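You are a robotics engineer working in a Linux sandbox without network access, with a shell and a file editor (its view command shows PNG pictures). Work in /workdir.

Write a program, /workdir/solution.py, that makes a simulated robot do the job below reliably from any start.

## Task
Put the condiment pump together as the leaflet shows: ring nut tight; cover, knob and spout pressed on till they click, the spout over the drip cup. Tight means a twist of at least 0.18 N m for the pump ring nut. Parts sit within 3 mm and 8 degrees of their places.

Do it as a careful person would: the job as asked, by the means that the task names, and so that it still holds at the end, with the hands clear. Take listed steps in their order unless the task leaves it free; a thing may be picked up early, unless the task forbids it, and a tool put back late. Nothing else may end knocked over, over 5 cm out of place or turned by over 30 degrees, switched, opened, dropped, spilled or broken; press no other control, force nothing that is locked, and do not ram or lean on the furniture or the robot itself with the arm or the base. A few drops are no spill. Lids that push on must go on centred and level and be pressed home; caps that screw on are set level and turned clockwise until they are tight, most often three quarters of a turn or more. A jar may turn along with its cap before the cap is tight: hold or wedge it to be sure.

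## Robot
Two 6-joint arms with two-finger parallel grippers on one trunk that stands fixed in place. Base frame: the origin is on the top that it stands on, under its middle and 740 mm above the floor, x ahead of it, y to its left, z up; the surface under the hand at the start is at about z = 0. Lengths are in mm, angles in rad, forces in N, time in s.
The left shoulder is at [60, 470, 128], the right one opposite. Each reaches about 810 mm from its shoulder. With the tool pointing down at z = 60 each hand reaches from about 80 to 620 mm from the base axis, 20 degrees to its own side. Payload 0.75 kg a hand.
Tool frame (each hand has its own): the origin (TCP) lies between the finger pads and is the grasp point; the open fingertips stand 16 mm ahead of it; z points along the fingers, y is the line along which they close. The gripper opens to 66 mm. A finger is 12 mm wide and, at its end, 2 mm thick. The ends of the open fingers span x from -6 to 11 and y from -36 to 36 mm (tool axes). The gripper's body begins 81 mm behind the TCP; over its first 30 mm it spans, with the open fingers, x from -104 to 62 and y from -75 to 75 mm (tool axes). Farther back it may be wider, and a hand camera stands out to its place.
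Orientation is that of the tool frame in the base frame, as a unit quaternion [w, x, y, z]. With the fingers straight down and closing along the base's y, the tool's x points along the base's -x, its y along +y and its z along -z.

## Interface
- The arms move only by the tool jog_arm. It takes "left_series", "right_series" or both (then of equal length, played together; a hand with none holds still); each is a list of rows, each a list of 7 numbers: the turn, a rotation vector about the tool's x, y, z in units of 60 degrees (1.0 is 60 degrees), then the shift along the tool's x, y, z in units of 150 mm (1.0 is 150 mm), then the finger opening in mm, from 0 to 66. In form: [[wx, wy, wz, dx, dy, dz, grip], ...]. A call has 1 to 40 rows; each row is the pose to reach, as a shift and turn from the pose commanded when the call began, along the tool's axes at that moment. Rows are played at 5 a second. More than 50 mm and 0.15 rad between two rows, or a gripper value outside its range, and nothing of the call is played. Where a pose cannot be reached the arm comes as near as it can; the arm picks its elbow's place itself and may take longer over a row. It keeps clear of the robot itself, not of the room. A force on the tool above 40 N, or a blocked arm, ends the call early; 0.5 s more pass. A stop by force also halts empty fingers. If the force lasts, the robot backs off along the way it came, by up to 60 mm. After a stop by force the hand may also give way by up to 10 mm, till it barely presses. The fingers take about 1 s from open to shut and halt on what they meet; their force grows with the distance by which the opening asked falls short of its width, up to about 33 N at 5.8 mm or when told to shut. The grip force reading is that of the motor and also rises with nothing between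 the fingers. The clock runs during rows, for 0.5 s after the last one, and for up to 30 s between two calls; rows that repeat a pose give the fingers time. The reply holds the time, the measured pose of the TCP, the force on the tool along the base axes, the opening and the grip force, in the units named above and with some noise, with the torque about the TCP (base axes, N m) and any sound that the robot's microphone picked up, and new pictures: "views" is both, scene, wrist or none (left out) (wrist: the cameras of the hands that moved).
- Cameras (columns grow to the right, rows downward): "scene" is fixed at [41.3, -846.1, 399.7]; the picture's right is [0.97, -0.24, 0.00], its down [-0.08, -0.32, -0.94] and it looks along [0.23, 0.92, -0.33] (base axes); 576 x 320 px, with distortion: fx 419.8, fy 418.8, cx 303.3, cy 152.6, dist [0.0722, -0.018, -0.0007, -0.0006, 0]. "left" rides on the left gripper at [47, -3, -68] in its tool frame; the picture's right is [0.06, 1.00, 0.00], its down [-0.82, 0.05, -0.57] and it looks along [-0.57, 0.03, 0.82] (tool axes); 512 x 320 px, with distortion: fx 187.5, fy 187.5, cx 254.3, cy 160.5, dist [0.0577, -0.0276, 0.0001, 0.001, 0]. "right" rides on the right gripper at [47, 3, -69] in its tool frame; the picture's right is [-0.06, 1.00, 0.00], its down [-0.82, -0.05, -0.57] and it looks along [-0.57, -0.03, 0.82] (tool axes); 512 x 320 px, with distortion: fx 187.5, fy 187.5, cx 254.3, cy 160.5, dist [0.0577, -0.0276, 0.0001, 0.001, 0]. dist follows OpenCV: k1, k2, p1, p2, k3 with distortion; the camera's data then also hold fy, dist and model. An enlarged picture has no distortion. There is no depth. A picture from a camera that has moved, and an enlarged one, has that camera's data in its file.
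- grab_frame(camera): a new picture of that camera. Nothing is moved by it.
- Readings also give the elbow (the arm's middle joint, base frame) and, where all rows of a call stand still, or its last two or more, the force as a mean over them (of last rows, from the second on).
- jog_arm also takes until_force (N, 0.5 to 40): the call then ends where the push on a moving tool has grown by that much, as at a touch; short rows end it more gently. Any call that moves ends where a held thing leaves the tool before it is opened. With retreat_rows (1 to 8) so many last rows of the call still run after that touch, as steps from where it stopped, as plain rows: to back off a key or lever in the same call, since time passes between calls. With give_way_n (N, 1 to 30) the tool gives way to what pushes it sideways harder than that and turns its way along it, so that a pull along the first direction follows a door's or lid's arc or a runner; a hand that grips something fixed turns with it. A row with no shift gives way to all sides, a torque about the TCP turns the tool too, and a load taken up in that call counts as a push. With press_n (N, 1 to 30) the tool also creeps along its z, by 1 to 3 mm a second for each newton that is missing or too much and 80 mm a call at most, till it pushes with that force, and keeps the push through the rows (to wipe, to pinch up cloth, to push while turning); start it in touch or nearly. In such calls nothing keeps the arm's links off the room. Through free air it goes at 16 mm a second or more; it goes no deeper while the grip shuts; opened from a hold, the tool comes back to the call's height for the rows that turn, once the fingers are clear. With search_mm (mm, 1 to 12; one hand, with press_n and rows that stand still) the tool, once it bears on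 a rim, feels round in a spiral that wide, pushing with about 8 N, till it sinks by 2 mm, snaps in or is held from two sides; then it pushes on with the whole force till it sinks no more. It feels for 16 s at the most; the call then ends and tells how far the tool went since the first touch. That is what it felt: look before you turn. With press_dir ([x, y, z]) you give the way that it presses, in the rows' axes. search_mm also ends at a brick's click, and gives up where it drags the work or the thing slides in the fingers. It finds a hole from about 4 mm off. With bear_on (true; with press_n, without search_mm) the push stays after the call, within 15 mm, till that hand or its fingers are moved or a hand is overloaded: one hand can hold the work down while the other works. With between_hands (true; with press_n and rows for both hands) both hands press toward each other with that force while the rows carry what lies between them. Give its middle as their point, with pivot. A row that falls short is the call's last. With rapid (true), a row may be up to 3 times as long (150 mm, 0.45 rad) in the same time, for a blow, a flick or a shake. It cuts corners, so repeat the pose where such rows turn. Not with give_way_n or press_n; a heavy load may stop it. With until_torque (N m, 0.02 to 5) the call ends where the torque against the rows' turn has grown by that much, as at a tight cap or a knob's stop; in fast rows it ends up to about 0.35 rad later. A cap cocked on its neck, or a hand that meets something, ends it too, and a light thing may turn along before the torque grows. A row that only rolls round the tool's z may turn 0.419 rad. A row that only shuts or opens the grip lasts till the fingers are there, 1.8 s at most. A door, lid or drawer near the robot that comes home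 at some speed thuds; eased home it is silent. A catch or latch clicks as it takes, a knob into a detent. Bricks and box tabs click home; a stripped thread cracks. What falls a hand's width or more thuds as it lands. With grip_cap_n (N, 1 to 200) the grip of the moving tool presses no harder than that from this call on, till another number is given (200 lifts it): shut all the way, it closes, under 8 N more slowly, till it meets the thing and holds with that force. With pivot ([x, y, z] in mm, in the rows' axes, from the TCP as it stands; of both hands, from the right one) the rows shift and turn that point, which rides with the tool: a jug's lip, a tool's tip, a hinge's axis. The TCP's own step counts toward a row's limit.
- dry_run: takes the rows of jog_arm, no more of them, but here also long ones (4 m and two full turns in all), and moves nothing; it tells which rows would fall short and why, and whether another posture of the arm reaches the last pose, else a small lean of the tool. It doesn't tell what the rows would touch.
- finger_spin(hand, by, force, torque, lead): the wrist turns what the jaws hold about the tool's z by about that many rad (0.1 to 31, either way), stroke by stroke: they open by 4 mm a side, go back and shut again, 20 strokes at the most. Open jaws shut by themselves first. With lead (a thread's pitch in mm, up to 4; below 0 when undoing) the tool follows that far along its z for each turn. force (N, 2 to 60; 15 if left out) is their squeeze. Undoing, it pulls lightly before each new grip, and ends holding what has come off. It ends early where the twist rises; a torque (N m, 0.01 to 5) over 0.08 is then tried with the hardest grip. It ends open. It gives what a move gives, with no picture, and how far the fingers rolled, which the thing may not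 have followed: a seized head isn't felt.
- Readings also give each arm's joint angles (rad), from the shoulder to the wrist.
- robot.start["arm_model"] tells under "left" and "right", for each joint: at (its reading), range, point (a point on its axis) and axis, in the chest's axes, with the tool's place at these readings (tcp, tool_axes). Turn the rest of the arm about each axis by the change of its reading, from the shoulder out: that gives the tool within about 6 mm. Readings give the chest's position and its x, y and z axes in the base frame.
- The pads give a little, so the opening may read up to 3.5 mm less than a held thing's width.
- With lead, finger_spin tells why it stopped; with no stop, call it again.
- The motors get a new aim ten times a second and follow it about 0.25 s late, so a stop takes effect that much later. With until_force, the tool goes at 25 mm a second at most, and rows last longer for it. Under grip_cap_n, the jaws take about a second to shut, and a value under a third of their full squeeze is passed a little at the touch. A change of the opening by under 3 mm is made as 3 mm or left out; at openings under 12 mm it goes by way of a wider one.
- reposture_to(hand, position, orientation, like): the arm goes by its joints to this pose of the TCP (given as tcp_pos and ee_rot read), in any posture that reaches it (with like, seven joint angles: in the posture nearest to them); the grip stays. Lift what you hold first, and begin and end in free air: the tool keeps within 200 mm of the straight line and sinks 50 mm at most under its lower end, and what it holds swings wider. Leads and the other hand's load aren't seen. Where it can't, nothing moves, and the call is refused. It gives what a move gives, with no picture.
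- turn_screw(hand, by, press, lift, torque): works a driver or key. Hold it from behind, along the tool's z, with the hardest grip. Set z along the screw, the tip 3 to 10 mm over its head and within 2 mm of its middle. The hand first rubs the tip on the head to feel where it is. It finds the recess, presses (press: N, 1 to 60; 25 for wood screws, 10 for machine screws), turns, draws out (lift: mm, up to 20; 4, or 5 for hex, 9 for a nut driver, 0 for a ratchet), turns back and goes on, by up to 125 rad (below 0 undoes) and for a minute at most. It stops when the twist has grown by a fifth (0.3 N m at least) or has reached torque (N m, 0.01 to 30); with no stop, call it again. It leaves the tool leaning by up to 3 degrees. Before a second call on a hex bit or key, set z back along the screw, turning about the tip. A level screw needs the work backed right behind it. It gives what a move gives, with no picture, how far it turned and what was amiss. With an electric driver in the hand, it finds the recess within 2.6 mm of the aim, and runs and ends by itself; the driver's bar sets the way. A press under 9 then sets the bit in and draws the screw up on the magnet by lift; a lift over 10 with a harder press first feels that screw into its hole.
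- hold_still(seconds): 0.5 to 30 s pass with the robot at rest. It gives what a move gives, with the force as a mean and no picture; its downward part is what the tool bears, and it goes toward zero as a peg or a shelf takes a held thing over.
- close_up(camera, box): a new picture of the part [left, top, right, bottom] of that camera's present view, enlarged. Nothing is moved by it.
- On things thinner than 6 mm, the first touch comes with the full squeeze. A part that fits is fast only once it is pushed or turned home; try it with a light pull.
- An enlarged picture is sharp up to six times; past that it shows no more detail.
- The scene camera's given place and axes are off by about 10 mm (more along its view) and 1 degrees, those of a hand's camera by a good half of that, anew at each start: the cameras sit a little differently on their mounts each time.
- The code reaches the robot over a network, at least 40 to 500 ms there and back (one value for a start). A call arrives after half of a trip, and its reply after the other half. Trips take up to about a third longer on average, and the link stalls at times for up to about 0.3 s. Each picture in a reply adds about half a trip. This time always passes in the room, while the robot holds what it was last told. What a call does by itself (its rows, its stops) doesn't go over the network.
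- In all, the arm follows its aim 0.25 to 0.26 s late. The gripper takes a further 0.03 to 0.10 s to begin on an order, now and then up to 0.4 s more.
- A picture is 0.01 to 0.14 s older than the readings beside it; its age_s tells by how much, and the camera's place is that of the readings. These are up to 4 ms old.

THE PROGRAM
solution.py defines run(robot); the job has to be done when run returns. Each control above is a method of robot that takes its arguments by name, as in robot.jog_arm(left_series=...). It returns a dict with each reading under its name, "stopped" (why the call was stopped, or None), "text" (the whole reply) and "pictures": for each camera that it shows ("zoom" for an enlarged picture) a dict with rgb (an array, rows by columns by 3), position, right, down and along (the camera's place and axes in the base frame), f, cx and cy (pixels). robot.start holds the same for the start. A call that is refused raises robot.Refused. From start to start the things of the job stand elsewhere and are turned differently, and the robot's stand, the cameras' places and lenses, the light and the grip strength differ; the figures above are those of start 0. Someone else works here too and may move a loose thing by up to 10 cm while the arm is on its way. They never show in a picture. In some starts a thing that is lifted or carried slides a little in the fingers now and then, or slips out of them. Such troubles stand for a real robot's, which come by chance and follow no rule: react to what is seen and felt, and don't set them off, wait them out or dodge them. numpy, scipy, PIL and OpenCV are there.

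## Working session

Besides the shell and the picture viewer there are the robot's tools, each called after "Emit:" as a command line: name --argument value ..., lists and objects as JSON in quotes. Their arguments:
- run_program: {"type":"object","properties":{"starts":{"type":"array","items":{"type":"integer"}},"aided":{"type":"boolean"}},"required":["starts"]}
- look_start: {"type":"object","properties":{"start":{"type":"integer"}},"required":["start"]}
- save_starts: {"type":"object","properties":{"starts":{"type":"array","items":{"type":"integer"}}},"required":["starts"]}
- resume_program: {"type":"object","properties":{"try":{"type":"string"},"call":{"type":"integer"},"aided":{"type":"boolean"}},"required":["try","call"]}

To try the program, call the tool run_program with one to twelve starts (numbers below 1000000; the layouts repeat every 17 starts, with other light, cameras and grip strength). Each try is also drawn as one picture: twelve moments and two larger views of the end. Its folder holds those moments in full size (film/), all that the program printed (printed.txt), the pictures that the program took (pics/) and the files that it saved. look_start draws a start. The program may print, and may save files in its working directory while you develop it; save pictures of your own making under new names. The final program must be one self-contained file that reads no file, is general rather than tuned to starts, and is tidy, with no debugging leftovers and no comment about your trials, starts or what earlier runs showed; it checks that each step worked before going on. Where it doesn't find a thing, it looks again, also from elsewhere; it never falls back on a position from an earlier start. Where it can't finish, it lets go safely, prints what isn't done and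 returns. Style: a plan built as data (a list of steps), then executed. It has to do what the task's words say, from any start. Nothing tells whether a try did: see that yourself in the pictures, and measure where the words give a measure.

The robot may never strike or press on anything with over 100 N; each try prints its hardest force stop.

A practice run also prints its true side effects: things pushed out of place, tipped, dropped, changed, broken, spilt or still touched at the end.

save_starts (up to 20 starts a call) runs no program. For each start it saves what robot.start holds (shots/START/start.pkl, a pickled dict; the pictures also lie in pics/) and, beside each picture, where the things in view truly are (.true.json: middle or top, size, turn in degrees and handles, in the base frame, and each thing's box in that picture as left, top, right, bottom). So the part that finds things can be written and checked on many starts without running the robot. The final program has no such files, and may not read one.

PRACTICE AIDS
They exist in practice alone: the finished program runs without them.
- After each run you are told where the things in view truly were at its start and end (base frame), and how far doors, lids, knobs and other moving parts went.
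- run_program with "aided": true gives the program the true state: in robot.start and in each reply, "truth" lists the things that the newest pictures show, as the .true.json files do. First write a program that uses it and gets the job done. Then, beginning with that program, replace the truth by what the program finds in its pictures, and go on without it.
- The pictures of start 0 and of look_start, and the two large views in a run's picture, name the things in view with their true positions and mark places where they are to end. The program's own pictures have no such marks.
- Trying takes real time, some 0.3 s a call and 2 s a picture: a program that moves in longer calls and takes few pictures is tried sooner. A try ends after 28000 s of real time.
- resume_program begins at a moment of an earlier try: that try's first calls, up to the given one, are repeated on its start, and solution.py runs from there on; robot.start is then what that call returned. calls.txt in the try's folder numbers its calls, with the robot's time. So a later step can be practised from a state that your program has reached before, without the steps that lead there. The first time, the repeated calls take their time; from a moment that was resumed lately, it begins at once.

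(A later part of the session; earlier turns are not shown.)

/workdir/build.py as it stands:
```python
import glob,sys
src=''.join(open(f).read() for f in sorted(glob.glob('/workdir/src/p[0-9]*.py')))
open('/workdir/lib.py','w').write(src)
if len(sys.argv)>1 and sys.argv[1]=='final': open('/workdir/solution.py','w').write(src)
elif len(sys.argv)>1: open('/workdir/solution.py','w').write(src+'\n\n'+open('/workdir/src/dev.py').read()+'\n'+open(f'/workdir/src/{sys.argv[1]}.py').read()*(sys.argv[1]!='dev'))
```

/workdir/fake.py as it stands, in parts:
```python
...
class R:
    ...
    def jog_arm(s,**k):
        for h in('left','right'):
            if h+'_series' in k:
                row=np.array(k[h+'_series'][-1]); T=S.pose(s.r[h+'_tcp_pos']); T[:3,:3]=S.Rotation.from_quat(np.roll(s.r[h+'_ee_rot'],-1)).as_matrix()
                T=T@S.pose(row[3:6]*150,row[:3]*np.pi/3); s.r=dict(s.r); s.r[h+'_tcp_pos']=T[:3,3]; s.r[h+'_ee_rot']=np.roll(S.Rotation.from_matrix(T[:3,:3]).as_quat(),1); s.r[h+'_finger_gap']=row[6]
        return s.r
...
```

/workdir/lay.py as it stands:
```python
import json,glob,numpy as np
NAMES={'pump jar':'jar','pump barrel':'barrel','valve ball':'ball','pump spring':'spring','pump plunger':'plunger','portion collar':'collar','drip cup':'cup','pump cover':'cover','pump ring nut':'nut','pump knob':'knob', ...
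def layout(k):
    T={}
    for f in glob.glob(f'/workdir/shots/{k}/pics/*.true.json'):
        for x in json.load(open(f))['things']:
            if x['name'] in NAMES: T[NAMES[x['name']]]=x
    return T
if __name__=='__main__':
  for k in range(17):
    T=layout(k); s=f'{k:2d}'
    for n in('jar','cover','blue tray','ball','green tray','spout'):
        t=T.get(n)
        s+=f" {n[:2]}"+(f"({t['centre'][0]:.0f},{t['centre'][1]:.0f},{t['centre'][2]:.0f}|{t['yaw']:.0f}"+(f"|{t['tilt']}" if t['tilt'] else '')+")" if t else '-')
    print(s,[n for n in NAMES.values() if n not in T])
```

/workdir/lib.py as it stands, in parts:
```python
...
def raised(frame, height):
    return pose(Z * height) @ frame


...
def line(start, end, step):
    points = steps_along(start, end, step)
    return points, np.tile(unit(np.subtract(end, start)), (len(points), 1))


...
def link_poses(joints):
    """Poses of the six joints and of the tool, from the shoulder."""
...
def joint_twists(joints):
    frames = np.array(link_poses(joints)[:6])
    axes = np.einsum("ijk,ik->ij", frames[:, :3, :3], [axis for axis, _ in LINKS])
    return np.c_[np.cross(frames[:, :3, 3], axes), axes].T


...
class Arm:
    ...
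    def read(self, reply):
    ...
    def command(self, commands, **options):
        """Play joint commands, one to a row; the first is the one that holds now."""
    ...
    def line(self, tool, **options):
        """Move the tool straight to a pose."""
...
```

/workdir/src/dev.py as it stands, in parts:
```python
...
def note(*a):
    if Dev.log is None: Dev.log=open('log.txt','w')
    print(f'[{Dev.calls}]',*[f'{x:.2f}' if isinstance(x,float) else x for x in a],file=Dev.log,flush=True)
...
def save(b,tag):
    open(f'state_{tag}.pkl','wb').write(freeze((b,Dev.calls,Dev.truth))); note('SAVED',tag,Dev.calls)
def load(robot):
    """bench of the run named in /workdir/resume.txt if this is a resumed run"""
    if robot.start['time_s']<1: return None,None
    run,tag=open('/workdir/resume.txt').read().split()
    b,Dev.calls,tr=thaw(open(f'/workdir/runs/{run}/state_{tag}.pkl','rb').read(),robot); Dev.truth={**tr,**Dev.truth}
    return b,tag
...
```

```bash
cd /workdir && L=runs/014_start0/log.txt; grep -E "EXAMINE|FOUND|arm " $L | cut -c1-170; sed -n '/plan/,$p' $L | grep -v "  match" | cut -c1-215
```

```text
[69] EXAMINE jar 0.78 True est-truth [-11.36   1.82   7.15] truth [285.0, 31.0, 56.0] tilt 0 yaw -115.0 est tilt 0.4 yaw 245.2 age 0
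[77] EXAMINE barrel 0.80 True est-truth [-10.86   0.66   0.39] truth [390.0, 241.0, 62.0] tilt 0 yaw -124.0 est tilt 0.3 yaw 90.0 age 0
[78] EXAMINE spring 0.30 False est-truth [ 127.12 -254.31   -3.47] truth [372.0, 428.0, 32.0] tilt 0 yaw 150.0 est tilt 0.2 yaw 90.1 age 0
[81] EXAMINE spring 0.73 True est-truth [-9.89  0.59 -0.4 ] truth [372.0, 428.0, 32.0] tilt 0 yaw 150.0 est tilt 0.6 yaw 89.9 age 0
[84] EXAMINE cover 0.62 True est-truth [-10.08   0.38  -1.22] truth [249.0, 284.0, 20.0] tilt 0 yaw -107.0 est tilt 0.1 yaw 253.1 age 0
[87] EXAMINE ball 0.35 False est-truth [ 343.01 -231.86    0.16] truth [146.0, 372.0, 7.0] tilt 0 yaw 72.0 est tilt 0.0 yaw 90.0 age 0
[90] EXAMINE ball 0.25 False est-truth [220.64  77.34  -0.42] truth [146.0, 372.0, 7.0] tilt 0 yaw 72.0 est tilt 0.0 yaw 89.8 age 0
[97] EXAMINE ball 0.00 False est-truth [ 96.13 -94.     6.12] truth [146.0, 372.0, 7.0] tilt 0 yaw 72.0 est tilt 0.1 yaw 89.6 age 0
[101] EXAMINE ball 0.22 False est-truth [ 12.47 -88.73   5.85] truth [146.0, 372.0, 7.0] tilt 0 yaw 72.0 est tilt 0.1 yaw 90.0 age 0
[107] EXAMINE ball 0.38 False est-truth [-172.6  -364.52   -1.58] truth [146.0, 372.0, 7.0] tilt 0 yaw 72.0 est tilt 0.0 yaw 90.1 age 0
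[109] EXAMINE ball 0.36 False est-truth [-169.53 -362.91   -0.31] truth [146.0, 372.0, 7.0] tilt 0 yaw 72.0 est tilt 0.0 yaw 90.2 age 0
[112] EXAMINE ball 0.40 False est-truth [ 354.43 -255.74    2.05] truth [146.0, 372.0, 7.0] tilt 0 yaw 72.0 est tilt 0.1 yaw 90.1 age 0
[114] EXAMINE ball 0.39 False est-truth [ 355.44 -235.01    5.78] truth [146.0, 372.0, 7.0] tilt 0 yaw 72.0 est tilt 0.1 yaw 90.1 age 0
[117] EXAMINE ball 0.24 False est-truth [209.47  89.4    1.81] truth [146.0, 372.0, 7.0] tilt 0 yaw 72.0 est tilt 0.0 yaw 90.0 age 0
[119] EXAMINE ball 0.02 False est-truth [ 12.37 -76.79  -0.19] truth [146.0, 372.0, 7.0] tilt 0 yaw 72.0 est tilt 0.1 yaw 90.1 age 0
[121] EXAMINE ball 0.00 False est-truth [ 96.13 -94.     6.12] truth [146.0, 372.0, 7.0] tilt 0 yaw 72.0 est tilt 0.1 yaw 89.6 age 0
[131] EXAMINE plunger 0.76 True est-truth [-0.87  6.73  2.14] truth [382.0, -220.0, 49.0] tilt 0 yaw 90.0 est tilt 0.4 yaw 90.0 age 0
[132] EXAMINE cup 0.84 True est-truth [1.28 7.08 2.29] truth [414.0, -305.0, 19.0] tilt 0 yaw 70.0 est tilt 0.7 yaw 90.2 age 0
[135] EXAMINE collar 0.88 True est-truth [0.56 6.14 1.62] truth [315.0, -286.0, 12.0] tilt 0 yaw 153.0 est tilt 0.1 yaw 90.0 age 0
[138] EXAMINE knob 0.76 True est-truth [ 3.25  3.32 -1.06] truth [237.0, -356.0, 18.0] tilt 0 yaw -2.0 est tilt 0.1 yaw 90.0 age 0
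[141] EXAMINE nut 0.86 True est-truth [-0.68  0.78 -0.46] truth [204.0, -225.0, 17.0] tilt 0 yaw 57.0 est tilt 0.3 yaw 90.0 age 0
[144] EXAMINE spout 0.41 False est-truth [ 46.36 166.67  15.05] truth [344.0, -369.0, 30.0] tilt 9 yaw -110.0 est tilt 10.8 yaw 136.4 age 0
[147] EXAMINE spout 0.71 True est-truth [3.57 5.86 2.79] truth [344.0, -369.0, 30.0] tilt 9 yaw -110.0 est tilt 8.6 yaw 250.8 age 0
[151] EXAMINE ball 0.21 False est-truth [  15.36 -177.23    8.84] truth [146.0, 372.0, 7.0] tilt 0 yaw 72.0 est tilt 0.1 yaw 90.2 age 0
[154] EXAMINE ball 0.81 True est-truth [-8.89  0.64 -1.08] truth [146.0, 372.0, 7.0] tilt 0 yaw 72.0 est tilt 0.0 yaw 90.0 age 0
[154] FOUND blue tray est-truth [-9.63  2.34  1.99] truth [327.0, 315.0, 15.0] tilt 0 yaw -90.0 est tilt 0.0 yaw 90.5 age 0
[154] FOUND green tray est-truth [0.23 2.13 2.  ] truth [327.0, -295.0, 8.0] tilt 0 yaw -90.0 est tilt 0.0 yaw 91.1 age 0
[154] FOUND jar est-truth [-7.16  2.09  6.91] truth [285.0, 31.0, 56.0] tilt 0 yaw -115.0 est tilt 0.4 yaw 246.3 age 0
[154] FOUND cover est-truth [-8.06  1.28 -1.18] truth [249.0, 284.0, 20.0] tilt 0 yaw -107.0 est tilt 0.1 yaw 253.9 age 0
[154] FOUND barrel est-truth [-8.97  2.69  0.32] truth [390.0, 241.0, 62.0] tilt 0 yaw -124.0 est tilt 0.3 yaw 90.0 age 0
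[154] FOUND ball est-truth [-8.89  0.64 -1.08] truth [146.0, 372.0, 7.0] tilt 0 yaw 72.0 est tilt 0.0 yaw 90.0 age 0
[154] FOUND spring est-truth [-9.7   2.48 -0.41] truth [372.0, 428.0, 32.0] tilt 0 yaw 150.0 est tilt 0.6 yaw 89.9 age 0
[154] FOUND plunger est-truth [-0.9   6.73  2.07] truth [382.0, -220.0, 49.0] tilt 0 yaw 90.0 est tilt 0.4 yaw 90.0 age 0
[154] FOUND nut est-truth [-0.68  0.78 -0.46] truth [204.0, -225.0, 17.0] tilt 0 yaw 57.0 est tilt 0.3 yaw 90.0 age 0
[154] FOUND collar est-truth [0.55 6.14 1.62] truth [315.0, -286.0, 12.0] tilt 0 yaw 153.0 est tilt 0.1 yaw 90.0 age 0
[154] FOUND knob est-truth [ 3.27  3.35 -1.06] truth [237.0, -356.0, 18.0] tilt 0 yaw -2.0 est tilt 0.1 yaw 90.0 age 0
[154] FOUND cup est-truth [1.27 7.07 2.28] truth [414.0, -305.0, 19.0] tilt 0 yaw 70.0 est tilt 0.7 yaw 90.2 age 0
[154] FOUND spout est-truth [3.57 5.86 2.79] truth [344.0, -369.0, 30.0] tilt 9 yaw -110.0 est tilt 8.6 yaw 250.8 age 0
[154] arm left off [ 0.03 -0.22  0.5   1.29  2.08 -2.04] sag [ 0.   -0.03  0.07 -0.02 -0.18 -0.  ] mount [ 49.93   2.73 -73.25] sd [1.02 0.87 0.73] [0.13 0.22 0.36] play 
[154] arm right off [ 1.01 -0.29  0.25  1.4  -1.48 -3.48] sag [ 0.   -0.04 -0.09  0.41 -0.31  0.  ] mount [ 41.36   4.71 -67.99] sd [1.13 0.88 0.61] [0.14 0.18 0.37] play
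[154] plan left [[0.85, -0.5, -0.15, -0.63], [-0.49, -0.87, 0.09, 0.36], [-0.17, 0.0, -0.98, 34.28], [0.0, 0.0, 0.0, 1.0]]
[155] grip l 47.80 -> 47.80 0.10
[156] travel l [242. 285.  92.] q [-0.79 -1.7   2.19 -0.03  0.86  0.05] err [ 2. -1.  2. -2. -5.  6.]
[157] line l to [241.4 284.8  59. ] err [-0.22  0.13  1.14] rot [0.03 0.03 0.24] lag [-3.   6.   6.   2.5 -2.5 -2.2] F [-0.4  0.2  3.2] gap 47.80
[159] line l to [240.8 285.1  59.2] err [-1.36  0.29 -1.24] rot [-0.01  0.18 -0.44] lag [-3.  -6.2  6.  -2.5 -2.5 -2.2] F [ 5.4 -5.4 -0.5] gap 47.80
[161] line l to [240.9 285.1  37.3] err [1.15 0.36 0.32] rot [0.13 0.08 0.02] lag [ 3.   6.4  6.  -2.5 -2.5  2.2] F [ 0.1 -0.9  3.7] gap 47.80
[163] line l to [240.8 285.1  37.3] err [ 0.21  0.7  -0.27] rot [-0.02  0.15 -0.01] lag [-3.5 -6.6  6.   2.5 -2.5 -2.7] F [ 5.4 -3.6 -0.1] gap 47.80
[165] grip l 0.00 -> 37.40 33.10
[167] line l to [240.8 285.7  48.9] err [-0.57  0.39  0.06] rot [-0.03  0.36  0.06] lag [ 0.6 -8.  -3.7 -3.6 -4.5  3.6] F [ 1.5 -0.5 -6.6] gap 37.40
[168] line l to [240.2 286.1  67. ] err [-0.08  0.07 -0.61] rot [-0.1  -0.02 -0.28] lag [ 2.2 -7.6 -7.8 -5.4  5.8 11.1] F [ 1.4 -1.  -7.7] gap 37.40
[169] line l to [240.1 286.2  91.4] err [-0.31  0.17 -0.91] rot [-0.08 -0.01  0.01] lag [ 4.  -7.1 -9.1 -4.8  6.4  5.7] F [ 1.7 -0.2 -7.3] gap 37.40
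[170] SAVED picked 170
[172] travel l [308.  20. 171.] q [-1.08 -0.94  0.97  0.    1.32 -0.1 ] err [ -3. -10.  12.   1.  -8.  -1.]
[174] travel r [233. -75. 204.] q [ 1.29 -1.52  1.83 -0.62  0.65  0.91] err [-3. -4. -5.  1.  6. -1.]
[176] REL [  1.82  -0.47 131.78  -0.09   0.05  -0.27] sd [0.29 0.37 0.23 0.16 0.15 0.3 ] est-truth [-5.96  3.43  1.3 ] truth [315.0, 17.0, 148.0] tilt 0 yaw -115.0 est tilt 0.3 yaw 246.0 age 0
[177] line l to [310.8  19.  159.4] err [ 1.59  0.48 -0.18] rot [-0.33  0.35 -0.45] lag [ 3.2 11.8  6.  -3.5 -2.5 -1.2] F [-0.9  1.5  0.9] gap 37.40
[179] REL [ -1.42  -1.64 125.39  -0.26  -0.05   0.57] sd [0.22 0.29 0.19 0.15 0.14 0.28] est-truth [-5.28  3.07  0.93] truth [318.0, 17.0, 142.0] tilt 0 yaw -114.0 est tilt 0.2 yaw 246.9 age 0
[180] line l to [311.   18.9 153.2] err [-0.13 -0.64  0.38] rot [0.16 0.12 0.3 ] lag [ -3.3 -12.4   6.   -3.5  -2.5   0.9] F [ 5.2 -9.9 -0.4] gap 37.40
[182] REL [ -0.16   0.62 118.56   0.05  -0.09  -0.29] sd [0.19 0.26 0.17 0.14 0.13 0.27] est-truth [-5.24  3.54  1.12] truth [316.0, 15.0, 135.0] tilt 0 yaw -115.0 est tilt 0.3 yaw 246.0 age 0
[183] line l to [311.1  18.9 153.3] err [-0.54  0.16 -2.57] rot [-0.28  0.09 -0.1 ] lag [ -3.3 -12.4   6.    2.4  -2.5  -0.9] F [ 3.8 -5.9 -3.3] gap 37.40
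[185] REL [  0.3   -0.03 115.57  -0.27   0.08   0.23] sd [0.17 0.23 0.16 0.14 0.13 0.26] est-truth [-5.43  3.27  1.13] truth [316.0, 16.0, 132.0] tilt 0 yaw -114.0 est tilt 0.3 yaw 246.5 age 0
[186] line l to [311.1  19.  153.3] err [ 1.37  0.8  -0.25] rot [-0.27 -0.08 -0.34] lag [  3.1 -12.4  -6.4  -3.4   2.9   2.1] F [ 0.4 -2.  -4.9] gap 37.40
[188] REL [ -1.04  -1.22 117.79  -0.13   0.13   0.41] sd [0.16 0.22 0.15 0.13 0.12 0.26] est-truth [-4.69  2.86  0.34] truth [317.0, 17.0, 135.0] tilt 0 yaw -114.0 est tilt 0.4 yaw 246.7 age 0
[189] line l to [311.2  19.  153.3] err [-0.48 -0.79  2.42] rot [ 0.39 -0.19  0.25] lag [ -3.1 -12.4  -6.4  -3.4   2.9   2.1] F [ 0.  -0.2 -6.9] gap 37.40
[191] REL [  0.02   1.22 120.41   0.37  -0.04  -0.27] sd [0.16 0.22 0.15 0.13 0.12 0.25] est-truth [-5.53  3.18  0.96] truth [316.0, 15.0, 137.0] tilt 0 yaw -115.0 est tilt 0.6 yaw 246.0 age 0
[192] line l to [311.2  19.  153.3] err [ 0.16  0.21 -2.91] rot [-0.02  0.05  0.36] lag [-3.1 12.1  4.9  3.4 -1.3 -2.1] F [ 0.3  0.5 -0.4] gap 37.40
[194] REL [  0.2   -0.31 115.02  -0.03  -0.03  -0.33] sd [0.15 0.21 0.15 0.13 0.12 0.25] est-truth [-5.04  2.5   0.55] truth [316.0, 17.0, 132.0] tilt 0 yaw -115.0 est tilt 0.3 yaw 245.9 age 0
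[195] line l to [311.3  18.9 151.4] err [0.25 0.02 2.23] rot [-0.01  0.03 -0.2 ] lag [-3.1 11.9 -3.3  3.4  1.  -2.1] F [-5.   9.4 -4.5] gap 37.40
[197] REL [ -0.45   0.13 118.25  -0.04  -0.01   0.25] sd [0.15 0.21 0.15 0.13 0.12 0.24] est-truth [-4.64  2.89  0.78] truth [316.0, 16.0, 135.0] tilt 0 yaw -114.0 est tilt 0.3 yaw 246.5 age 0
[198] line l to [311.3  19.  151.4] err [-1.33 -1.71 -0.06] rot [ 0.06 -0.02  0.02] lag [ -3.1 -12.8   4.2  -3.3  -1.2   2.7] F [  6.1 -12.7  -0.2] gap 37.40
[200] REL [  0.73   2.04 115.89   0.09  -0.04   0.03] sd [0.14 0.2  0.14 0.13 0.12 0.24] est-truth [-5.41  2.61  1.42] truth [315.0, 15.0, 132.0] tilt 0 yaw -115.0 est tilt 0.3 yaw 246.3 age 0
[201] line l to [311.3  18.9 151.4] err [ 1.4   0.59 -0.07] rot [-0.26  0.04 -0.02] lag [  2.8 -12.8   4.2   2.4  -1.2   2.7] F [  5.  -11.6  -1.8] gap 37.40
[203] REL [ -1.28  -1.3  116.02  -0.19   0.11   0.09] sd [0.14 0.2  0.14 0.13 0.12 0.24] est-truth [-5.29  2.8   0.56] truth [318.0, 17.0, 133.0] tilt 0 yaw -115.0 est tilt 0.3 yaw 246.3 age 0
[204] line l to [311.3  18.9 151.3] err [ 0.5   0.3  -0.27] rot [-0.23 -0.01 -0.04] lag [ -2.7 -12.8   4.2  -2.4  -1.2   2.7] F [ 6.4 -8.9 -2.3] gap 37.40
[206] REL [ -0.18  -0.57 115.84  -0.19   0.09   0.1 ] sd [0.13 0.19 0.14 0.13 0.12 0.23] est-truth [-4.55  2.55  1.37] truth [316.0, 17.0, 132.0] tilt 0 yaw -115.0 est tilt 0.3 yaw 246.3 age 0
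[206] SAVED hover 206
```

```bash
cd /workdir
echo "014_start0 hover" > resume.txt; tail -3 runs/014_start0/calls.txt | cut -c1-200
cat > src/x3.py <<'E'
def torques(arm):
    r=arm.reply; F=np.array(r[arm.side+'_contact_force']); T=np.array(r[arm.side+'_wrist_torque'])*1000
    p=link_poses(arm.joints)[-1][:3,3]
    return -np.r_[F,T+np.cross(p,F)]@joint_twists(arm.joints)/1000
@guarded
def run(robot):
    b,tag=load(robot); arm=b.arms[0]; arm.read(robot.start)
    arm.line(raised(arm.tool.pose,25)); log=[]
    def step(d,rest=2):
        q=arm.joints; c=q+arm.lag; arm.command([c]+[c+d]*(1+rest)); log.append((d,arm.joints,torques(arm),arm.reply['time_s']))
    step(np.zeros(6)); step(np.zeros(6))
    for j,s,n in((0,1.5,8),(1,3,12),(2,2,10),(4,2,6),(3,2,6),(5,2,6)):
        for sign in (1,-1):
            for k in range(n): step(np.eye(6)[j]*s*sign/1000)
    pickle.dump(log,open('steps.pkl','wb')); note(arm.reply['text'])
E
python3 build.py x3
```

```text
204 369.4 s jog_arm
205 369.6 s close_up
206 370.0 s close_up
```

Emit:
resume_program --try "014_start0" --call 206 --aided true

```text
start 0: the program ran to its end; ended at 504 s after 99 calls; force stops 0; side effects: pump cover is still touched; picture: runs/015_start0/film.png
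truly, at the start (base frame, mm): pump jar middle [285.0, 31.0, 56.0], turned -115.0 degrees; pump barrel middle [390.0, 241.0, 62.0], turned -124.0 degrees; pump spring middle [372.0, 428.0, 32.0], turned 150.0 degrees; pump plunger middle [382.0, -220.0, 49.0], turned 90.0 degrees; portion collar middle [315.0, -286.0, 12.0], turned 153.0 degrees; drip cup middle [414.0, -305.0, 19.0], turned 70.0 degrees; pump cover middle [249.0, 284.0, 20.0], turned -107.0 degrees; pump ring nut middle [204.0, -225.0, 17.0], turned 57.0 degrees; pump knob middle [237.0, -356.0, 18.0], turned -2.0 degrees; pump spout middle [344.0, -369.0, 30.0], turned -110.0 degrees; condiment pump leaflet middle [597.0, 10.0, 133.0], turned -90.0 degrees; green drying tray middle [327.0, -295.0, 8.0], turned -90.0 degrees; blue drying tray middle [327.0, 315.0, 15.0], turned -90.0 degrees
truly, at the end (base frame, mm): pump jar middle [285.0, 31.0, 56.0], turned -115.0 degrees; pump barrel middle [390.0, 241.0, 62.0], turned -124.0 degrees; valve ball middle [146.0, 372.0, 7.0], turned 72.0 degrees; pump spring middle [372.0, 428.0, 32.0], turned 150.0 degrees; pump plunger middle [382.0, -220.0, 49.0], turned 90.0 degrees; portion collar middle [315.0, -286.0, 12.0], turned 153.0 degrees; drip cup middle [414.0, -305.0, 19.0], turned 70.0 degrees; pump cover middle [314.0, 17.0, 165.0], turned -115.0 degrees; pump ring nut middle [204.0, -225.0, 17.0], turned 57.0 degrees; pump knob middle [237.0, -356.0, 18.0], turned -2.0 degrees; pump spout middle [344.0, -369.0, 30.0], turned -110.0 degrees; condiment pump leaflet middle [597.0, 10.0, 133.0], turned -90.0 degrees; green drying tray middle [327.0, -295.0, 8.0], turned -90.0 degrees; blue drying tray middle [327.0, 315.0, 15.0], turned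 -90.0 degrees
end 305 190
```

```bash
cd /workdir && tail -22 runs/015_start0/log.txt | cut -c1-200; python3 - <<'E'
import pickle,numpy as np
np.set_printoptions(suppress=True,precision=1,linewidth=170,floatmode='fixed')
L=pickle.load(open('runs/015_start0/steps.pkl','rb')); c=np.zeros(6); q0=L[0][1]
for d,q,t,ts in L:
    c+=d; j=int(np.abs(d).argmax()); print(j,'%5.1f'%(c[j]*1000),'q',' '.join('%5.1f'%x for x in (q-q0)*1000),' tau',' '.join('%5.2f'%x for x in t))
E
```

```text
[305] time_s: 503.7
left_tcp_pos: [307.8, 9.0, 186.8]
left_ee_rot: [0.096, 0.469, 0.876, -0.064]
left_contact_force: [-3.1, 5.9, -5.2]
left_mean force: [-2.86, 5.22, -5.75]
left_wrist_torque: [-0.15, -0.18, 0.01]
left_finger_gap: 37.4
left_gripper_force: 33.8
left_joint angles: [1.077, 0.424, 0.0, 1.133, 0.0, 1.354, 0.094]
left_elbow: [143.8, 314.1, 377.1]
right_tcp_pos: [244.5, -81.5, 197.4]
right_ee_rot: [0.351, -0.346, 0.858, 0.141]
right_contact_force: [-0.2, 0.6, -0.7]
right_mean force: [0.13, 0.24, -0.36]
right_wrist_torque: [0.01, -0.03, -0.01]
right_finger_gap: 66.0
right_gripper_force: 0.2
right_joint angles: [1.29, -0.136, 0.0, 2.023, -0.62, 0.646, 0.909]
right_elbow: [65.0, -452.1, 432.9]
left joints allow a turn about the tool's z of: [3.142, -2.967]
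chest position: [0.0, 0.0, 128.0]
chest axes: [[1.0, 0.0, 0.0], [0.0, 1.0, 0.0], [0.0, 0.0, 1.0]]
0   0.0 q   0.0   0.0   0.0   0.0   0.0   0.0  tau -0.04 -2.65 -1.01  0.05  0.51  0.03
0   0.0 q   0.3  -1.6   1.4  -0.6  -2.5   0.4  tau  0.13 -2.92 -1.27  0.09  0.44 -0.01
0   1.5 q  -0.1  -3.0   1.4   0.6  -2.8  -0.2  tau -0.03 -2.36  0.08  0.01  1.27  0.02
0   3.0 q  -0.1  -3.0  -0.3   0.6  -1.2  -0.2  tau  0.08 -1.87  0.22  0.06  1.18  0.01
0   4.5 q  -0.3  -4.3   0.7   2.3  -2.5  -5.1  tau  0.18 -1.86  0.02  0.16  0.89  0.02
0   6.0 q   0.7  -4.3  -0.4   0.5  -2.6  -5.6  tau -0.16 -1.05  1.94  0.01  2.10 -0.00
0   7.5 q   2.8  -4.9  -0.8   0.1  -1.6  -3.5  tau  0.32 -1.36  0.96  0.17  1.44  0.00
0   9.0 q   4.8  -6.1   0.7   1.0  -3.5  -4.3  tau  0.16 -1.78  0.38  0.08  1.22 -0.02
0  10.5 q   8.6  -6.2  -1.1   0.2  -1.5  -0.4  tau -0.13 -1.40  1.78 -0.03  2.21  0.02
0  12.0 q  10.3  -7.1   0.1  -0.2  -1.8   1.3  tau -0.07 -1.54  0.12 -0.05  0.93  0.00
0  10.5 q  10.0  -8.2   0.8   1.0  -3.0   0.9  tau  0.27 -1.17  0.79  0.06  1.27 -0.05
0   9.0 q   9.8  -8.1  -0.5   1.0  -1.9   0.6  tau  0.58 -2.35 -0.29  0.23  0.95  0.00
0   7.5 q   9.8  -8.1  -1.5   1.0  -0.9   0.6  tau -0.11 -1.47  0.18 -0.05  0.91 -0.02
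0   6.0 q   9.9 -10.8   1.9   0.4  -4.4   0.9  tau -0.24 -1.43  0.68 -0.04  1.26 -0.02
0   4.5 q   6.9 -10.3   1.1   1.1  -4.1  -2.2  tau -0.71 -1.63  0.12 -0.24  0.93 -0.02
0   3.0 q   5.2 -10.2  -0.7   1.5  -2.4  -3.9  tau -0.12 -1.66 -0.11 -0.00  0.77 -0.04
0   1.5 q   3.9 -10.3  -1.4  -3.3  -2.2   0.7  tau -0.01 -1.80  0.57 -0.09  1.31  0.01
0   0.0 q   3.4 -11.6   0.2  -2.1  -4.3   0.1  tau -0.10 -1.19  0.77 -0.10  1.20  0.01
1   3.0 q   1.1 -12.7   1.6  -1.6  -4.6  -2.3  tau -0.01 -1.59 -0.42  0.09  0.48 -0.01
1   6.0 q   1.0 -11.9  -0.4  -1.7  -3.3  -0.6  tau -0.38 -0.87  1.33 -0.06  1.47  0.02
1   9.0 q   1.0 -11.0  -0.8  -1.7  -3.8  -0.6  tau -0.38 -0.23  1.36 -0.07  1.20  0.02
1  12.0 q   0.4 -12.6   1.9   0.7  -1.0  -1.4  tau -0.14 -1.08 -1.35 -0.00 -0.70 -0.01
1  15.0 q   1.3 -12.0   1.2  -1.8  -4.7  -0.3  tau  0.25  0.05  0.82  0.16  0.56 -0.00
1  18.0 q   1.3 -12.6   2.9  -2.4  -8.6  -0.2  tau -0.14  0.66  1.07  0.05  0.47  0.02
1  21.0 q   0.5  -6.6  -4.3  -1.1   5.2  -1.2  tau -0.21 -0.85 -2.07 -0.07 -1.51 -0.02
1  24.0 q  -0.1  -7.2  -1.7   0.8  -2.8  -2.0  tau  0.24 -0.03  0.20  0.16  0.08  0.01
1  27.0 q   0.3   0.3  -3.3  -1.5   2.0  -2.3  tau -0.05 -2.19 -3.99 -0.01 -2.27  0.01
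1  30.0 q  -0.3   0.2  -3.0  -0.2   0.1  -3.0  tau  0.16 -0.70 -0.65  0.08 -0.32 -0.02
1  33.0 q   0.4   1.5  -2.7  -1.0  -4.5  -1.3  tau -0.03  0.22  0.45  0.03  0.15 -0.03
1  36.0 q   0.3   2.3  -0.3  -0.3  -4.7  -2.4  tau -0.24 -0.27 -0.85 -0.06 -0.55 -0.04
1  33.0 q   0.0   4.0   0.3  -0.3   0.2  -2.7  tau -0.65  0.33 -0.54 -0.20 -0.74 -0.02
1  30.0 q   0.0   4.0   0.3  -0.3   0.2  -2.7  tau -0.10 -1.91 -2.64  0.01 -1.28 -0.01
1  27.0 q  -0.5   3.4   1.2   0.4  -4.5  -3.3  tau  0.07 -0.60  0.17  0.09  0.31  0.02
1  24.0 q  -0.5   3.4   0.9   0.4  -4.2  -3.3  tau -0.15 -0.73 -0.56  0.03 -0.11  0.05
1  21.0 q  -0.8   4.6  -1.9   1.0   0.1  -3.6  tau -0.52 -2.20 -1.94 -0.13 -0.49  0.00
1  18.0 q  -0.5   5.7  -5.2   0.7   2.3  -0.5  tau  0.03 -2.34 -2.58  0.10 -0.95 -0.00
1  15.0 q  -0.3   4.4  -5.4  -0.5   5.4  -0.2  tau  0.09 -2.64 -2.90  0.06 -1.09  0.02
1  12.0 q  -0.5   5.4  -7.4   0.7  -2.4  -0.6  tau -0.41 -0.68  1.90 -0.07  1.90  0.01
1   9.0 q  -0.5   4.5  -6.3   0.7  -2.6  -0.6  tau -0.08 -1.66  0.39  0.03  1.29 -0.01
1   6.0 q  -0.3   3.8  -5.5   0.1   1.6  -0.3  tau  0.18 -2.52 -0.73  0.18  0.71  0.06
1   3.0 q  -0.2   2.0  -3.1  -0.5  -1.6  -0.1  tau -0.12 -0.87  2.46  0.03  2.48  0.02
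1   0.0 q  -0.3   1.0  -3.0   0.6  -2.4  -0.4  tau  0.17 -1.93  0.71  0.14  1.63  0.03
2   2.0 q  -0.3  -0.8  -1.8   0.6  -1.9  -0.3  tau  0.19 -0.98  2.87  0.14  2.90  0.01
2   4.0 q  -0.5  -0.6  -2.7   0.7  -1.1  -0.6  tau  0.12 -0.80  2.69  0.19  2.63  0.08
2   6.0 q  -0.5  -4.2   6.1   0.7  -6.3  -0.6  tau  0.46 -0.46  3.08  0.25  2.75  0.01
2   8.0 q  -0.5  -4.2   6.8   0.7  -6.9  -0.6  tau  0.10 -0.34  3.07  0.10  2.71  0.00
2  10.0 q  -0.9  -6.2   9.8   1.9  -2.5  -1.1  tau -0.17 -2.35 -1.65  0.02 -0.18  0.03
2  12.0 q  -0.9  -6.2   8.5   1.9  -1.2  -1.1  tau -0.35 -0.57  2.06 -0.06  2.07  0.02
2  14.0 q  -1.1  -6.1   7.6   1.9  -0.4  -1.4  tau  0.42 -0.78  2.49  0.21  2.44  0.01
2  16.0 q  -0.8  -6.5  11.0   1.9  -3.4  -1.0  tau -0.31 -0.62  2.52  0.02  2.37  0.07
2  18.0 q  -0.7  -7.9  15.4   0.7  -4.7  -0.8  tau  0.29 -1.86 -0.35  0.21  0.75  0.04
2  20.0 q  -0.7  -8.0  14.7   0.7  -4.0  -0.8  tau -0.29 -0.42  2.16 -0.05  2.04 -0.01
2  18.0 q  -1.0  -7.4  13.2   1.4  -0.0  -2.1  tau -0.11 -2.14 -0.75  0.01  0.53  0.04
2  16.0 q  -0.4  -8.7  14.5   1.3  -0.1  -1.5  tau -0.43 -2.31 -1.85 -0.12 -0.35 -0.01
2  14.0 q  -0.4  -8.7  13.1   1.3   1.2  -1.5  tau -0.44 -1.90 -1.42 -0.12 -0.16  0.01
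2  12.0 q  -0.0 -10.7  15.5  -1.1  -3.2   0.1  tau  0.08 -2.35 -1.84 -0.09 -0.40 -0.03
2  10.0 q  -0.4  -9.6  12.4   0.1  -2.8  -0.4  tau -0.32 -1.68  0.28 -0.02  0.92  0.04
2   8.0 q  -0.8 -10.0  10.7   0.2  -0.7  -0.8  tau -0.60 -1.51  0.26 -0.13  0.92  0.05
2   6.0 q  -0.7 -11.9   9.7   0.7  -2.2  -0.8  tau -0.14 -2.77 -2.18  0.04 -0.41 -0.01
2   4.0 q  -0.8 -11.5   7.4   0.7  -0.3  -0.9  tau  0.17 -2.56 -2.05  0.16 -0.43 -0.00
2   2.0 q  -0.6 -11.9   6.7   0.1  -2.0  -0.7  tau -0.62 -2.46 -0.44 -0.15  0.70  0.02
2   0.0 q  -1.2 -12.8   7.2   1.4  -3.2  -1.4  tau -0.01 -2.57 -1.93  0.08 -0.40  0.01
4   2.0 q  -0.9 -12.1   4.0   1.3  -0.7  -1.1  tau  0.36 -2.20 -1.70  0.22 -0.38 -0.01
4   4.0 q  -0.8 -13.9   5.6   0.7  -3.3  -0.9  tau -0.12 -2.61 -2.02  0.03 -0.44  0.02
4   6.0 q  -0.9 -13.5   3.0   0.2   3.3  -0.9  tau  0.09 -2.99 -2.62  0.12 -0.68  0.04
4   8.0 q  -1.0 -13.1   1.1   0.2   4.9  -1.0  tau  0.02 -2.46 -2.28  0.07 -0.67 -0.00
4  10.0 q  -1.5 -14.4   2.4   1.4   3.2  -1.6  tau -0.24 -1.72  0.05 -0.01  0.90  0.03
4  12.0 q  -1.5 -14.4   1.7   1.4   3.9  -1.6  tau -0.42 -1.14  0.37 -0.09  0.89  0.02
4  10.0 q  -1.6 -14.6   1.3   1.5   4.5  -1.8  tau -0.42 -1.10  0.46 -0.08  0.90  0.03
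4   8.0 q  -1.4 -14.8   1.2   1.4   4.7  -1.5  tau -0.19 -0.65  0.67 -0.04  0.84 -0.00
4   6.0 q  -1.2 -16.6   3.9   0.8   1.1  -1.3  tau -0.16 -2.13 -1.89  0.00 -0.60  0.01
4   4.0 q  -1.7 -16.9   1.0   2.1   2.7  -1.9  tau  0.20 -2.22 -2.61  0.14 -1.07 -0.00
4   2.0 q  -1.6 -16.4  -0.9   2.0   4.0  -1.8  tau  0.13 -2.30 -2.33  0.17 -0.81  0.03
4   0.0 q  -1.8 -17.1   0.6   0.3  -5.2  -0.9  tau  0.20 -1.47 -0.13 -0.02  0.60 -0.02
3   2.0 q  -1.8 -17.1   0.6   0.3  -5.2  -0.9  tau  0.34 -0.46  0.95  0.04  1.00  0.03
3   4.0 q  -1.1 -16.7  -0.9   5.2  -0.8  -0.7  tau  0.06 -2.30 -2.03  0.14 -0.51  0.02
3   6.0 q  -1.1 -16.7  -1.6   5.2  -0.1  -0.7  tau  0.25 -1.66 -1.68  0.17 -0.53  0.03
3   8.0 q  -1.5 -16.1  -4.5   5.3   2.2  -1.1  tau -0.03 -2.27 -3.13  0.04 -1.46 -0.01
3  10.0 q  -1.6 -15.7  -5.7   5.3   3.1  -1.2  tau  0.20 -1.95 -2.66  0.14 -1.25  0.06
3  12.0 q  -1.4 -15.5  -6.7   5.3   3.9  -1.0  tau -0.02 -1.43 -1.18  0.05 -0.28  0.01
3  10.0 q  -1.2 -15.3  -7.4   5.2   4.3  -0.8  tau  0.31 -1.23 -0.84  0.21 -0.09  0.06
3   8.0 q  -1.1 -15.1  -8.4   5.2   5.1  -0.6  tau  0.11 -1.16 -0.64  0.08  0.05  0.02
3   6.0 q  -0.8 -17.3  -4.5   4.6   0.6  -0.4  tau -0.08 -0.94 -0.28  0.04  0.23  0.02
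3   4.0 q  -0.6 -17.1  -4.8   4.5   0.7  -0.2  tau -0.05 -0.58 -0.12  0.04  0.13  0.01
3   2.0 q  -0.8 -17.3  -4.5   4.6   0.6  -0.4  tau  0.35 -0.59  0.15  0.19  0.40 -0.01
3   0.0 q  -1.6 -15.7  -7.8   5.3   5.1  -1.2  tau  0.26 -1.62 -2.07  0.02 -0.90 -0.04
5   2.0 q  -1.2 -16.4  -6.8   3.5   3.8  -0.6  tau -0.19 -0.87 -0.57 -0.13 -0.09  0.01
5   4.0 q  -1.3 -16.0  -7.8   3.5   4.3  -0.7  tau  0.17 -0.98  0.23 -0.00  0.62 -0.01
5   6.0 q  -1.2 -16.4  -6.8   3.5   3.8  -0.6  tau  0.21 -0.62  0.49  0.01  0.66 -0.01
5   8.0 q  -1.2 -17.5   0.2   4.3  -3.9   2.0  tau -0.31 -1.37 -0.01 -0.09  0.69  0.02
5  10.0 q  -1.2 -17.5  -0.1   4.3  -3.6   2.0  tau -0.14 -1.54 -0.20 -0.06  0.60  0.01
5  12.0 q  -1.6 -18.8   1.9   5.6  -5.9   1.5  tau -0.26 -1.06  0.18 -0.10  0.70  0.02
5  10.0 q  -1.2 -18.0   0.9   4.1  -4.1   3.8  tau  0.21 -0.28  1.95  0.09  1.75 -0.01
5   8.0 q  -1.2 -18.5   1.4   4.1  -4.1   3.8  tau -0.17 -1.00 -0.06 -0.07  0.52  0.02
5   6.0 q  -1.6 -18.5   1.5   3.1  -2.5   3.5  tau -0.23 -1.93 -1.59 -0.16 -0.31 -0.03
5   4.0 q  -1.7 -18.2   0.3   3.1  -1.6   3.4  tau  0.36 -1.98 -1.79  0.06 -0.48 -0.04
5   2.0 q  -1.8 -18.7   0.5   3.1  -1.3   3.3  tau -0.24 -2.29 -2.34 -0.13 -0.79  0.02
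5   0.0 q  -1.3 -18.6   0.4   1.1   2.1   1.3  tau -0.04 -2.11 -2.85 -0.10 -1.32 -0.01
```

```bash
cd /workdir && cat > src/x3.py <<'E'
@guarded
def run(robot):
    b,tag=load(robot); arm=b.arms[0]; arm.read(robot.start)
    arm.line(raised(arm.tool.pose,25)); r0=arm.reply
    def show(tag,r):
        note(tag,'%.1f'%r['time_s'],'p',np.subtract(r['left_tcp_pos'],r0['left_tcp_pos']).round(1),'q',(1000*np.subtract(r['left_joint angles'],r0['left_joint angles']))[[0,1,3,4,5,6]].round(0).astype(int),'F',np.round(r.get('left_mean force') or r['left_contact_force'],1))
    note(r0['left_tcp_pos'],r0['left_ee_rot'],list(r0.keys()))
    for k in range(4): show('still',robot.hold_still(seconds=3))
    for k in range(4): show('zero',robot.jog_arm(left_series=[[0,0,0,0,0,0,0]]*3))
    for k in range(8): show('tiny',robot.jog_arm(left_series=[[0,0,0,0,0,1e-5*(-1)**k,0]]*3))
    for k in range(8): show('z.15',robot.jog_arm(left_series=[[0,0,0,0,0,1e-3*(-1)**k,0]]*3))
    for k in range(8): show('z1.5',robot.jog_arm(left_series=[[0,0,0,0,0,1e-2*(-1)**k,0]]*3))
    for k in range(8): show('z.5 ramp',robot.jog_arm(left_series=[[0,0,0,0,0,.5/150,0]]*3))
    for k in range(8): show('z12',robot.jog_arm(left_series=[[0,0,0,0,0,-8e-2*(-1)**k*s,0] for s in (.25,.5,.75,1,1,1)]))
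    for k in range(6): show('loop',robot.jog_arm(left_series=[[0,0,0,0,0,-8e-2*s,0] for s in (.5,1,1,.75,.5,.25,0,0,0)]))
E
python3 build.py x3
```

```text
(no output)
```

Emit:
resume_program --try "014_start0" --call 206

```text
start 0: the program ran to its end; ended at 466 s after 55 calls; force stops 0; side effects: pump cover is still touched; picture: runs/016_start0/film.png
truly, at the start (base frame, mm): pump jar middle [285.0, 31.0, 56.0], turned -115.0 degrees; pump barrel middle [390.0, 241.0, 62.0], turned -124.0 degrees; pump spring middle [372.0, 428.0, 32.0], turned 150.0 degrees; pump plunger middle [382.0, -220.0, 49.0], turned 90.0 degrees; portion collar middle [315.0, -286.0, 12.0], turned 153.0 degrees; drip cup middle [414.0, -305.0, 19.0], turned 70.0 degrees; pump cover middle [249.0, 284.0, 20.0], turned -107.0 degrees; pump ring nut middle [204.0, -225.0, 17.0], turned 57.0 degrees; pump knob middle [237.0, -356.0, 18.0], turned -2.0 degrees; pump spout middle [344.0, -369.0, 30.0], turned -110.0 degrees; condiment pump leaflet middle [597.0, 10.0, 133.0], turned -90.0 degrees; green drying tray middle [327.0, -295.0, 8.0], turned -90.0 degrees; blue drying tray middle [327.0, 315.0, 15.0], turned -90.0 degrees
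truly, at the end (base frame, mm): pump jar middle [285.0, 31.0, 56.0], turned -115.0 degrees; pump barrel middle [390.0, 241.0, 62.0], turned -124.0 degrees; valve ball middle [146.0, 372.0, 7.0], turned 72.0 degrees; pump spring middle [372.0, 428.0, 32.0], turned 150.0 degrees; pump plunger middle [382.0, -220.0, 49.0], turned 90.0 degrees; portion collar middle [315.0, -286.0, 12.0], turned 153.0 degrees; drip cup middle [414.0, -305.0, 19.0], turned 70.0 degrees; pump cover middle [315.0, 14.0, 166.0], turned -115.0 degrees; pump ring nut middle [204.0, -225.0, 17.0], turned 57.0 degrees; pump knob middle [237.0, -356.0, 18.0], turned -2.0 degrees; pump spout middle [344.0, -369.0, 30.0], turned -110.0 degrees; condiment pump leaflet middle [597.0, 10.0, 133.0], turned -90.0 degrees; green drying tray middle [327.0, -295.0, 8.0], turned -90.0 degrees; blue drying tray middle [327.0, 315.0, 15.0], turned -90.0 degrees
end 261 44
```

```bash
cd /workdir && cat runs/016_start0/log.txt | cut -c7-330
```

```text
line l to [311.5  19.4 176.3] err [-1.54 -0.53 -2.81] rot [0.38 0.2  0.31] lag [ -2.4 -12.7  -4.2  -2.4   1.2   2.7] F [ 1.5 -1.8 -6.2] gap 37.40
[308.8, 8.2, 176.3] [0.088, 0.468, 0.877, -0.06] ['stopped', 'text', 'time_s', 'left_tcp_pos', 'left_ee_rot', 'left_contact_force', 'left_mean force', 'left_wrist_torque', 'left_finger_gap', 'left_gripper_force', 'left_joint angles', 'left_elbow', 'right_tcp_pos', 'right_ee_rot', 'right_contact_force', 'right_mean force', 
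still 376.0 p [-0.1 -0.4  1.7] q [ 0 -2 -2  0  2  0] F [ 1.5 -2.8 -5.5]
still 379.7 p [ 0.3 -0.4  3.2] q [ 0 -4 -3  0  2  0] F [ 1.9 -3.4 -4.6]
still 383.4 p [ 0.2 -0.4  4.4] q [ 0 -6 -5  0  2  0] F [ 2.1 -3.8 -4. ]
still 387.2 p [ 0.2 -0.3  5.5] q [ 0 -7 -5  0  2  0] F [ 2.  -4.  -3.5]
zero 388.5 p [ 0.2 -0.3  5.8] q [ 0 -7 -5  0  2  0] F [ 2.  -3.7 -3.3]
zero 389.8 p [ 0.3 -0.3  6. ] q [ 0 -7 -7  0  4  0] F [ 2.  -3.7 -3.2]
zero 391.1 p [ 0.3 -0.3  6.3] q [ 0 -7 -7  0  4  0] F [ 1.8 -3.6 -2.8]
zero 392.5 p [ 0.3 -0.2  6.6] q [ 0 -9 -7  0  4  0] F [ 1.9 -3.7 -2.8]
tiny 393.8 p [ 0.3 -0.2  6.8] q [ 0 -9 -7  0  4  0] F [ 2.2 -3.4 -2.5]
tiny 395.1 p [ 0.3 -0.2  7.1] q [ 2 -9 -7  0  4  0] F [ 1.5 -3.5 -2.6]
tiny 396.5 p [ 0.  -0.3  7.3] q [ 2 -9 -7  0  4  0] F [ 1.9 -3.5 -2.4]
tiny 397.8 p [ 0.  -0.3  7.5] q [ 2 -9 -7  0  4  0] F [ 1.6 -3.2 -2.6]
tiny 399.1 p [ 0.  -0.3  7.7] q [  2 -11  -7   0   4   0] F [ 1.8 -3.2 -2.6]
tiny 400.5 p [ 0.1 -0.3  8.1] q [  2 -11  -7   0   4   0] F [ 1.8 -2.9 -2.3]
tiny 401.8 p [ 0.1 -0.3  8.3] q [  2 -11  -7   0   4   0] F [ 1.6 -3.  -2.7]
tiny 403.1 p [ 0.  -0.3  8.5] q [  2 -11  -7   0   4   0] F [ 1.5 -3.  -2.4]
z.15 404.5 p [ 0.2 -0.3  8.5] q [  2 -11  -7   0   4   0] F [ 1.6 -2.8 -2.3]
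z.15 405.8 p [ 0.2 -0.3  8.6] q [  2 -13  -7   0   4   0] F [ 1.1 -2.6 -2.3]
z.15 407.1 p [ 0.2 -0.2  8.8] q [  2 -13  -7   0   4   0] F [ 1.1 -2.6 -2.2]
z.15 408.5 p [ 0.2 -0.2  8.9] q [  2 -13  -7   0   4   0] F [ 1.6 -2.7 -2.2]
z.15 409.9 p [ 0.  -0.2  9.2] q [  2 -13  -7   0   4   0] F [ 1.4 -2.1 -2.2]
z.15 411.2 p [ 0.  -0.2  9.3] q [  2 -13  -7   0   4   0] F [ 1.  -2.4 -2.2]
z.15 412.5 p [ 0.  -0.2  9.4] q [  2 -13  -7   0   4   0] F [ 1.7 -2.  -2. ]
z.15 413.9 p [ 0.  -0.2  9.6] q [  2 -13  -7   0   4   0] F [ 1.6 -2.5 -2. ]
z1.5 415.2 p [ 0.  -0.2  9.7] q [  2 -14  -7   0   4   0] F [ 0.4 -0.5 -3. ]
z1.5 416.5 p [-0.2 -0.2  9.9] q [  2 -14  -7   0   4   0] F [ 0.6 -1.  -2.9]
z1.5 417.9 p [-0.1 -0.4 10. ] q [  2 -14  -7   0   2   0] F [ 3.3 -6.1  0.8]
z1.5 419.2 p [-0.3 -0.1 10. ] q [  2 -14  -7   0   4   0] F [-0.2  0.7 -3.6]
z1.5 420.5 p [-0.3 -0.2 10.2] q [  2 -14  -9   0   4   0] F [-0.2  1.2 -3.6]
z1.5 421.9 p [-0.3 -0.2 10.4] q [  2 -14  -9   0   5   0] F [ 0.7 -0.4 -3.3]
z1.5 423.2 p [-0.1 -0.2 10.4] q [  2 -14  -9   0   5   0] F [ 0.7 -1.4 -1.5]
z1.5 424.5 p [-0.1 -0.2 10.5] q [  2 -14  -9   0   4   0] F [-0.8  1.5 -3.9]
z.5 ramp 425.8 p [-0.1 -0.2 10.6] q [  2 -14  -9   0   5   0] F [ 2.6 -4.  -0.4]
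z.5 ramp 427.2 p [-0.2 -0.2 10.5] q [  2 -14  -9   0   4   0] F [ 3.  -5.   0.2]
z.5 ramp 428.5 p [-0.2 -0.1 10.5] q [  2 -14  -7   0   4   0] F [ 2.4 -4.6  0. ]
z.5 ramp 429.8 p [-0.1 -0.3 10.5] q [  2 -16  -7   0   2   0] F [ 1.9 -3.4 -0.2]
z.5 ramp 431.2 p [-0.1 -0.3 10.4] q [  2 -16  -7   0   2   0] F [ 1.7 -3.2 -0.5]
z.5 ramp 432.5 p [ 0.1 -0.7 10.5] q [  2 -16  -7   0   0   0] F [ 2.7 -4.4  1. ]
z.5 ramp 433.8 p [ 0.1 -0.6 10.4] q [  2 -16  -7   0   0   0] F [ 0.3 -0.8 -0.9]
z.5 ramp 435.1 p [ 0.1 -0.7 10.3] q [  2 -16  -7   0  -2   0] F [-0.2  0.7 -1.2]
z12 437.1 p [-1.6  2.1 11.9] q [  2 -16 -14   0  23   0] F [-0.5  0.9 -6.1]
z12 439.0 p [ 0.2 -0.8 10.3] q [  2 -16  -5   0  -3   0] F [ 2.6 -4.8  1.5]
z12 440.9 p [-1.2  1.3 15.5] q [  2 -16 -22   0  26  -2] F [-2.1  3.2 -5.7]
z12 442.9 p [ 0.1 -1.3 11.2] q [  2 -16  -7   0  -2   0] F [ 2.5 -4.5  1.2]
z12 444.8 p [-1.5  2.1 12.7] q [  2 -18 -14   0  23  -2] F [-1.3  2.1 -6. ]
z12 446.8 p [ 0.2 -1.  10. ] q [  2 -16  -3   0  -5  -2] F [ 2.4 -5.2  1.7]
z12 448.7 p [-1.4  2.  13.9] q [  2 -18 -17   0  25  -2] F [-1.   2.1 -6.1]
z12 450.6 p [ 0.4 -1.2 12.7] q [  2 -18 -10   0  -2  -2] F [ 1.5 -3.2  1.6]
loop 453.1 p [-0.1 -0.7 10.6] q [  2 -18  -3   0  -3  -2] F [ 2.5 -4.4  1.3]
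loop 455.7 p [ 0.3 -1.2 12.6] q [  2 -18  -9   0  -2  -2] F [ 1.8 -3.1  1.4]
loop 458.2 p [ 0.2 -0.6 10.9] q [  2 -18  -5   0  -3   0] F [ 2.4 -5.   1.3]
loop 460.7 p [ 0.2 -0.8 11.3] q [  2 -18  -5   0  -3   0] F [ 2.4 -4.3  0.9]
loop 463.2 p [ 0.1 -0.8 11.8] q [  2 -18  -7   0  -2  -2] F [ 2.6 -3.7  1.3]
loop 465.8 p [ 0.3 -1.3 12.1] q [  2 -18  -7   0  -3  -2] F [ 1.4 -3.3  1.4]
```

```bash
cd /workdir && cat > src/x3.py <<'E'
@guarded
def run(robot):
    b,tag=load(robot); arm=b.arms[0]; arm.read(robot.start)
    arm.line(raised(arm.tool.pose,25)); 
    for k in range(2): r0=robot.hold_still(seconds=30)
    def seq(tag,rowsets):
        rs=[robot.jog_arm(left_series=[[*r,0] for r in rows]) for rows in rowsets]
        note(tag); note('  Fy',np.array([r['left_mean force'][1] for r in rs]).round(1)); note('  Fz',np.array([r['left_mean force'][2] for r in rs]).round(1))
        note('  z ',np.array([r['left_tcp_pos'][2]-r0['left_tcp_pos'][2] for r in rs]).round(1))
    Zs=lambda mm:[0,0,0,0,0,mm/150]
    seq('ramp .15/call',[[Zs(.15)]*3]*10+[[Zs(-.15)]*3]*10)
    seq('alt .3',[[Zs(.3*(-1)**k)]*3 for k in range(12)])
    seq('alt .5',[[Zs(.5*(-1)**k)]*3 for k in range(12)])
    seq('alt 1.5 in rows of .1',[[Zs(.1*min(i+1,15)*(-1)**k) for i in range(17)] for k in range(12)])
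    seq('there and back 1.5',[[Zs(1.5),Zs(0),Zs(0),Zs(0)] for k in range(12)])
    seq('roll 1 mrad',[[[0,0,.001*(-1)**k,0,0,0]]*3 for k in range(12)])
    seq('roll 10 mrad',[[[0,0,.01*(-1)**k,0,0,0]]*3 for k in range(12)])
E
python3 build.py x3
```

```text
(no output)
```

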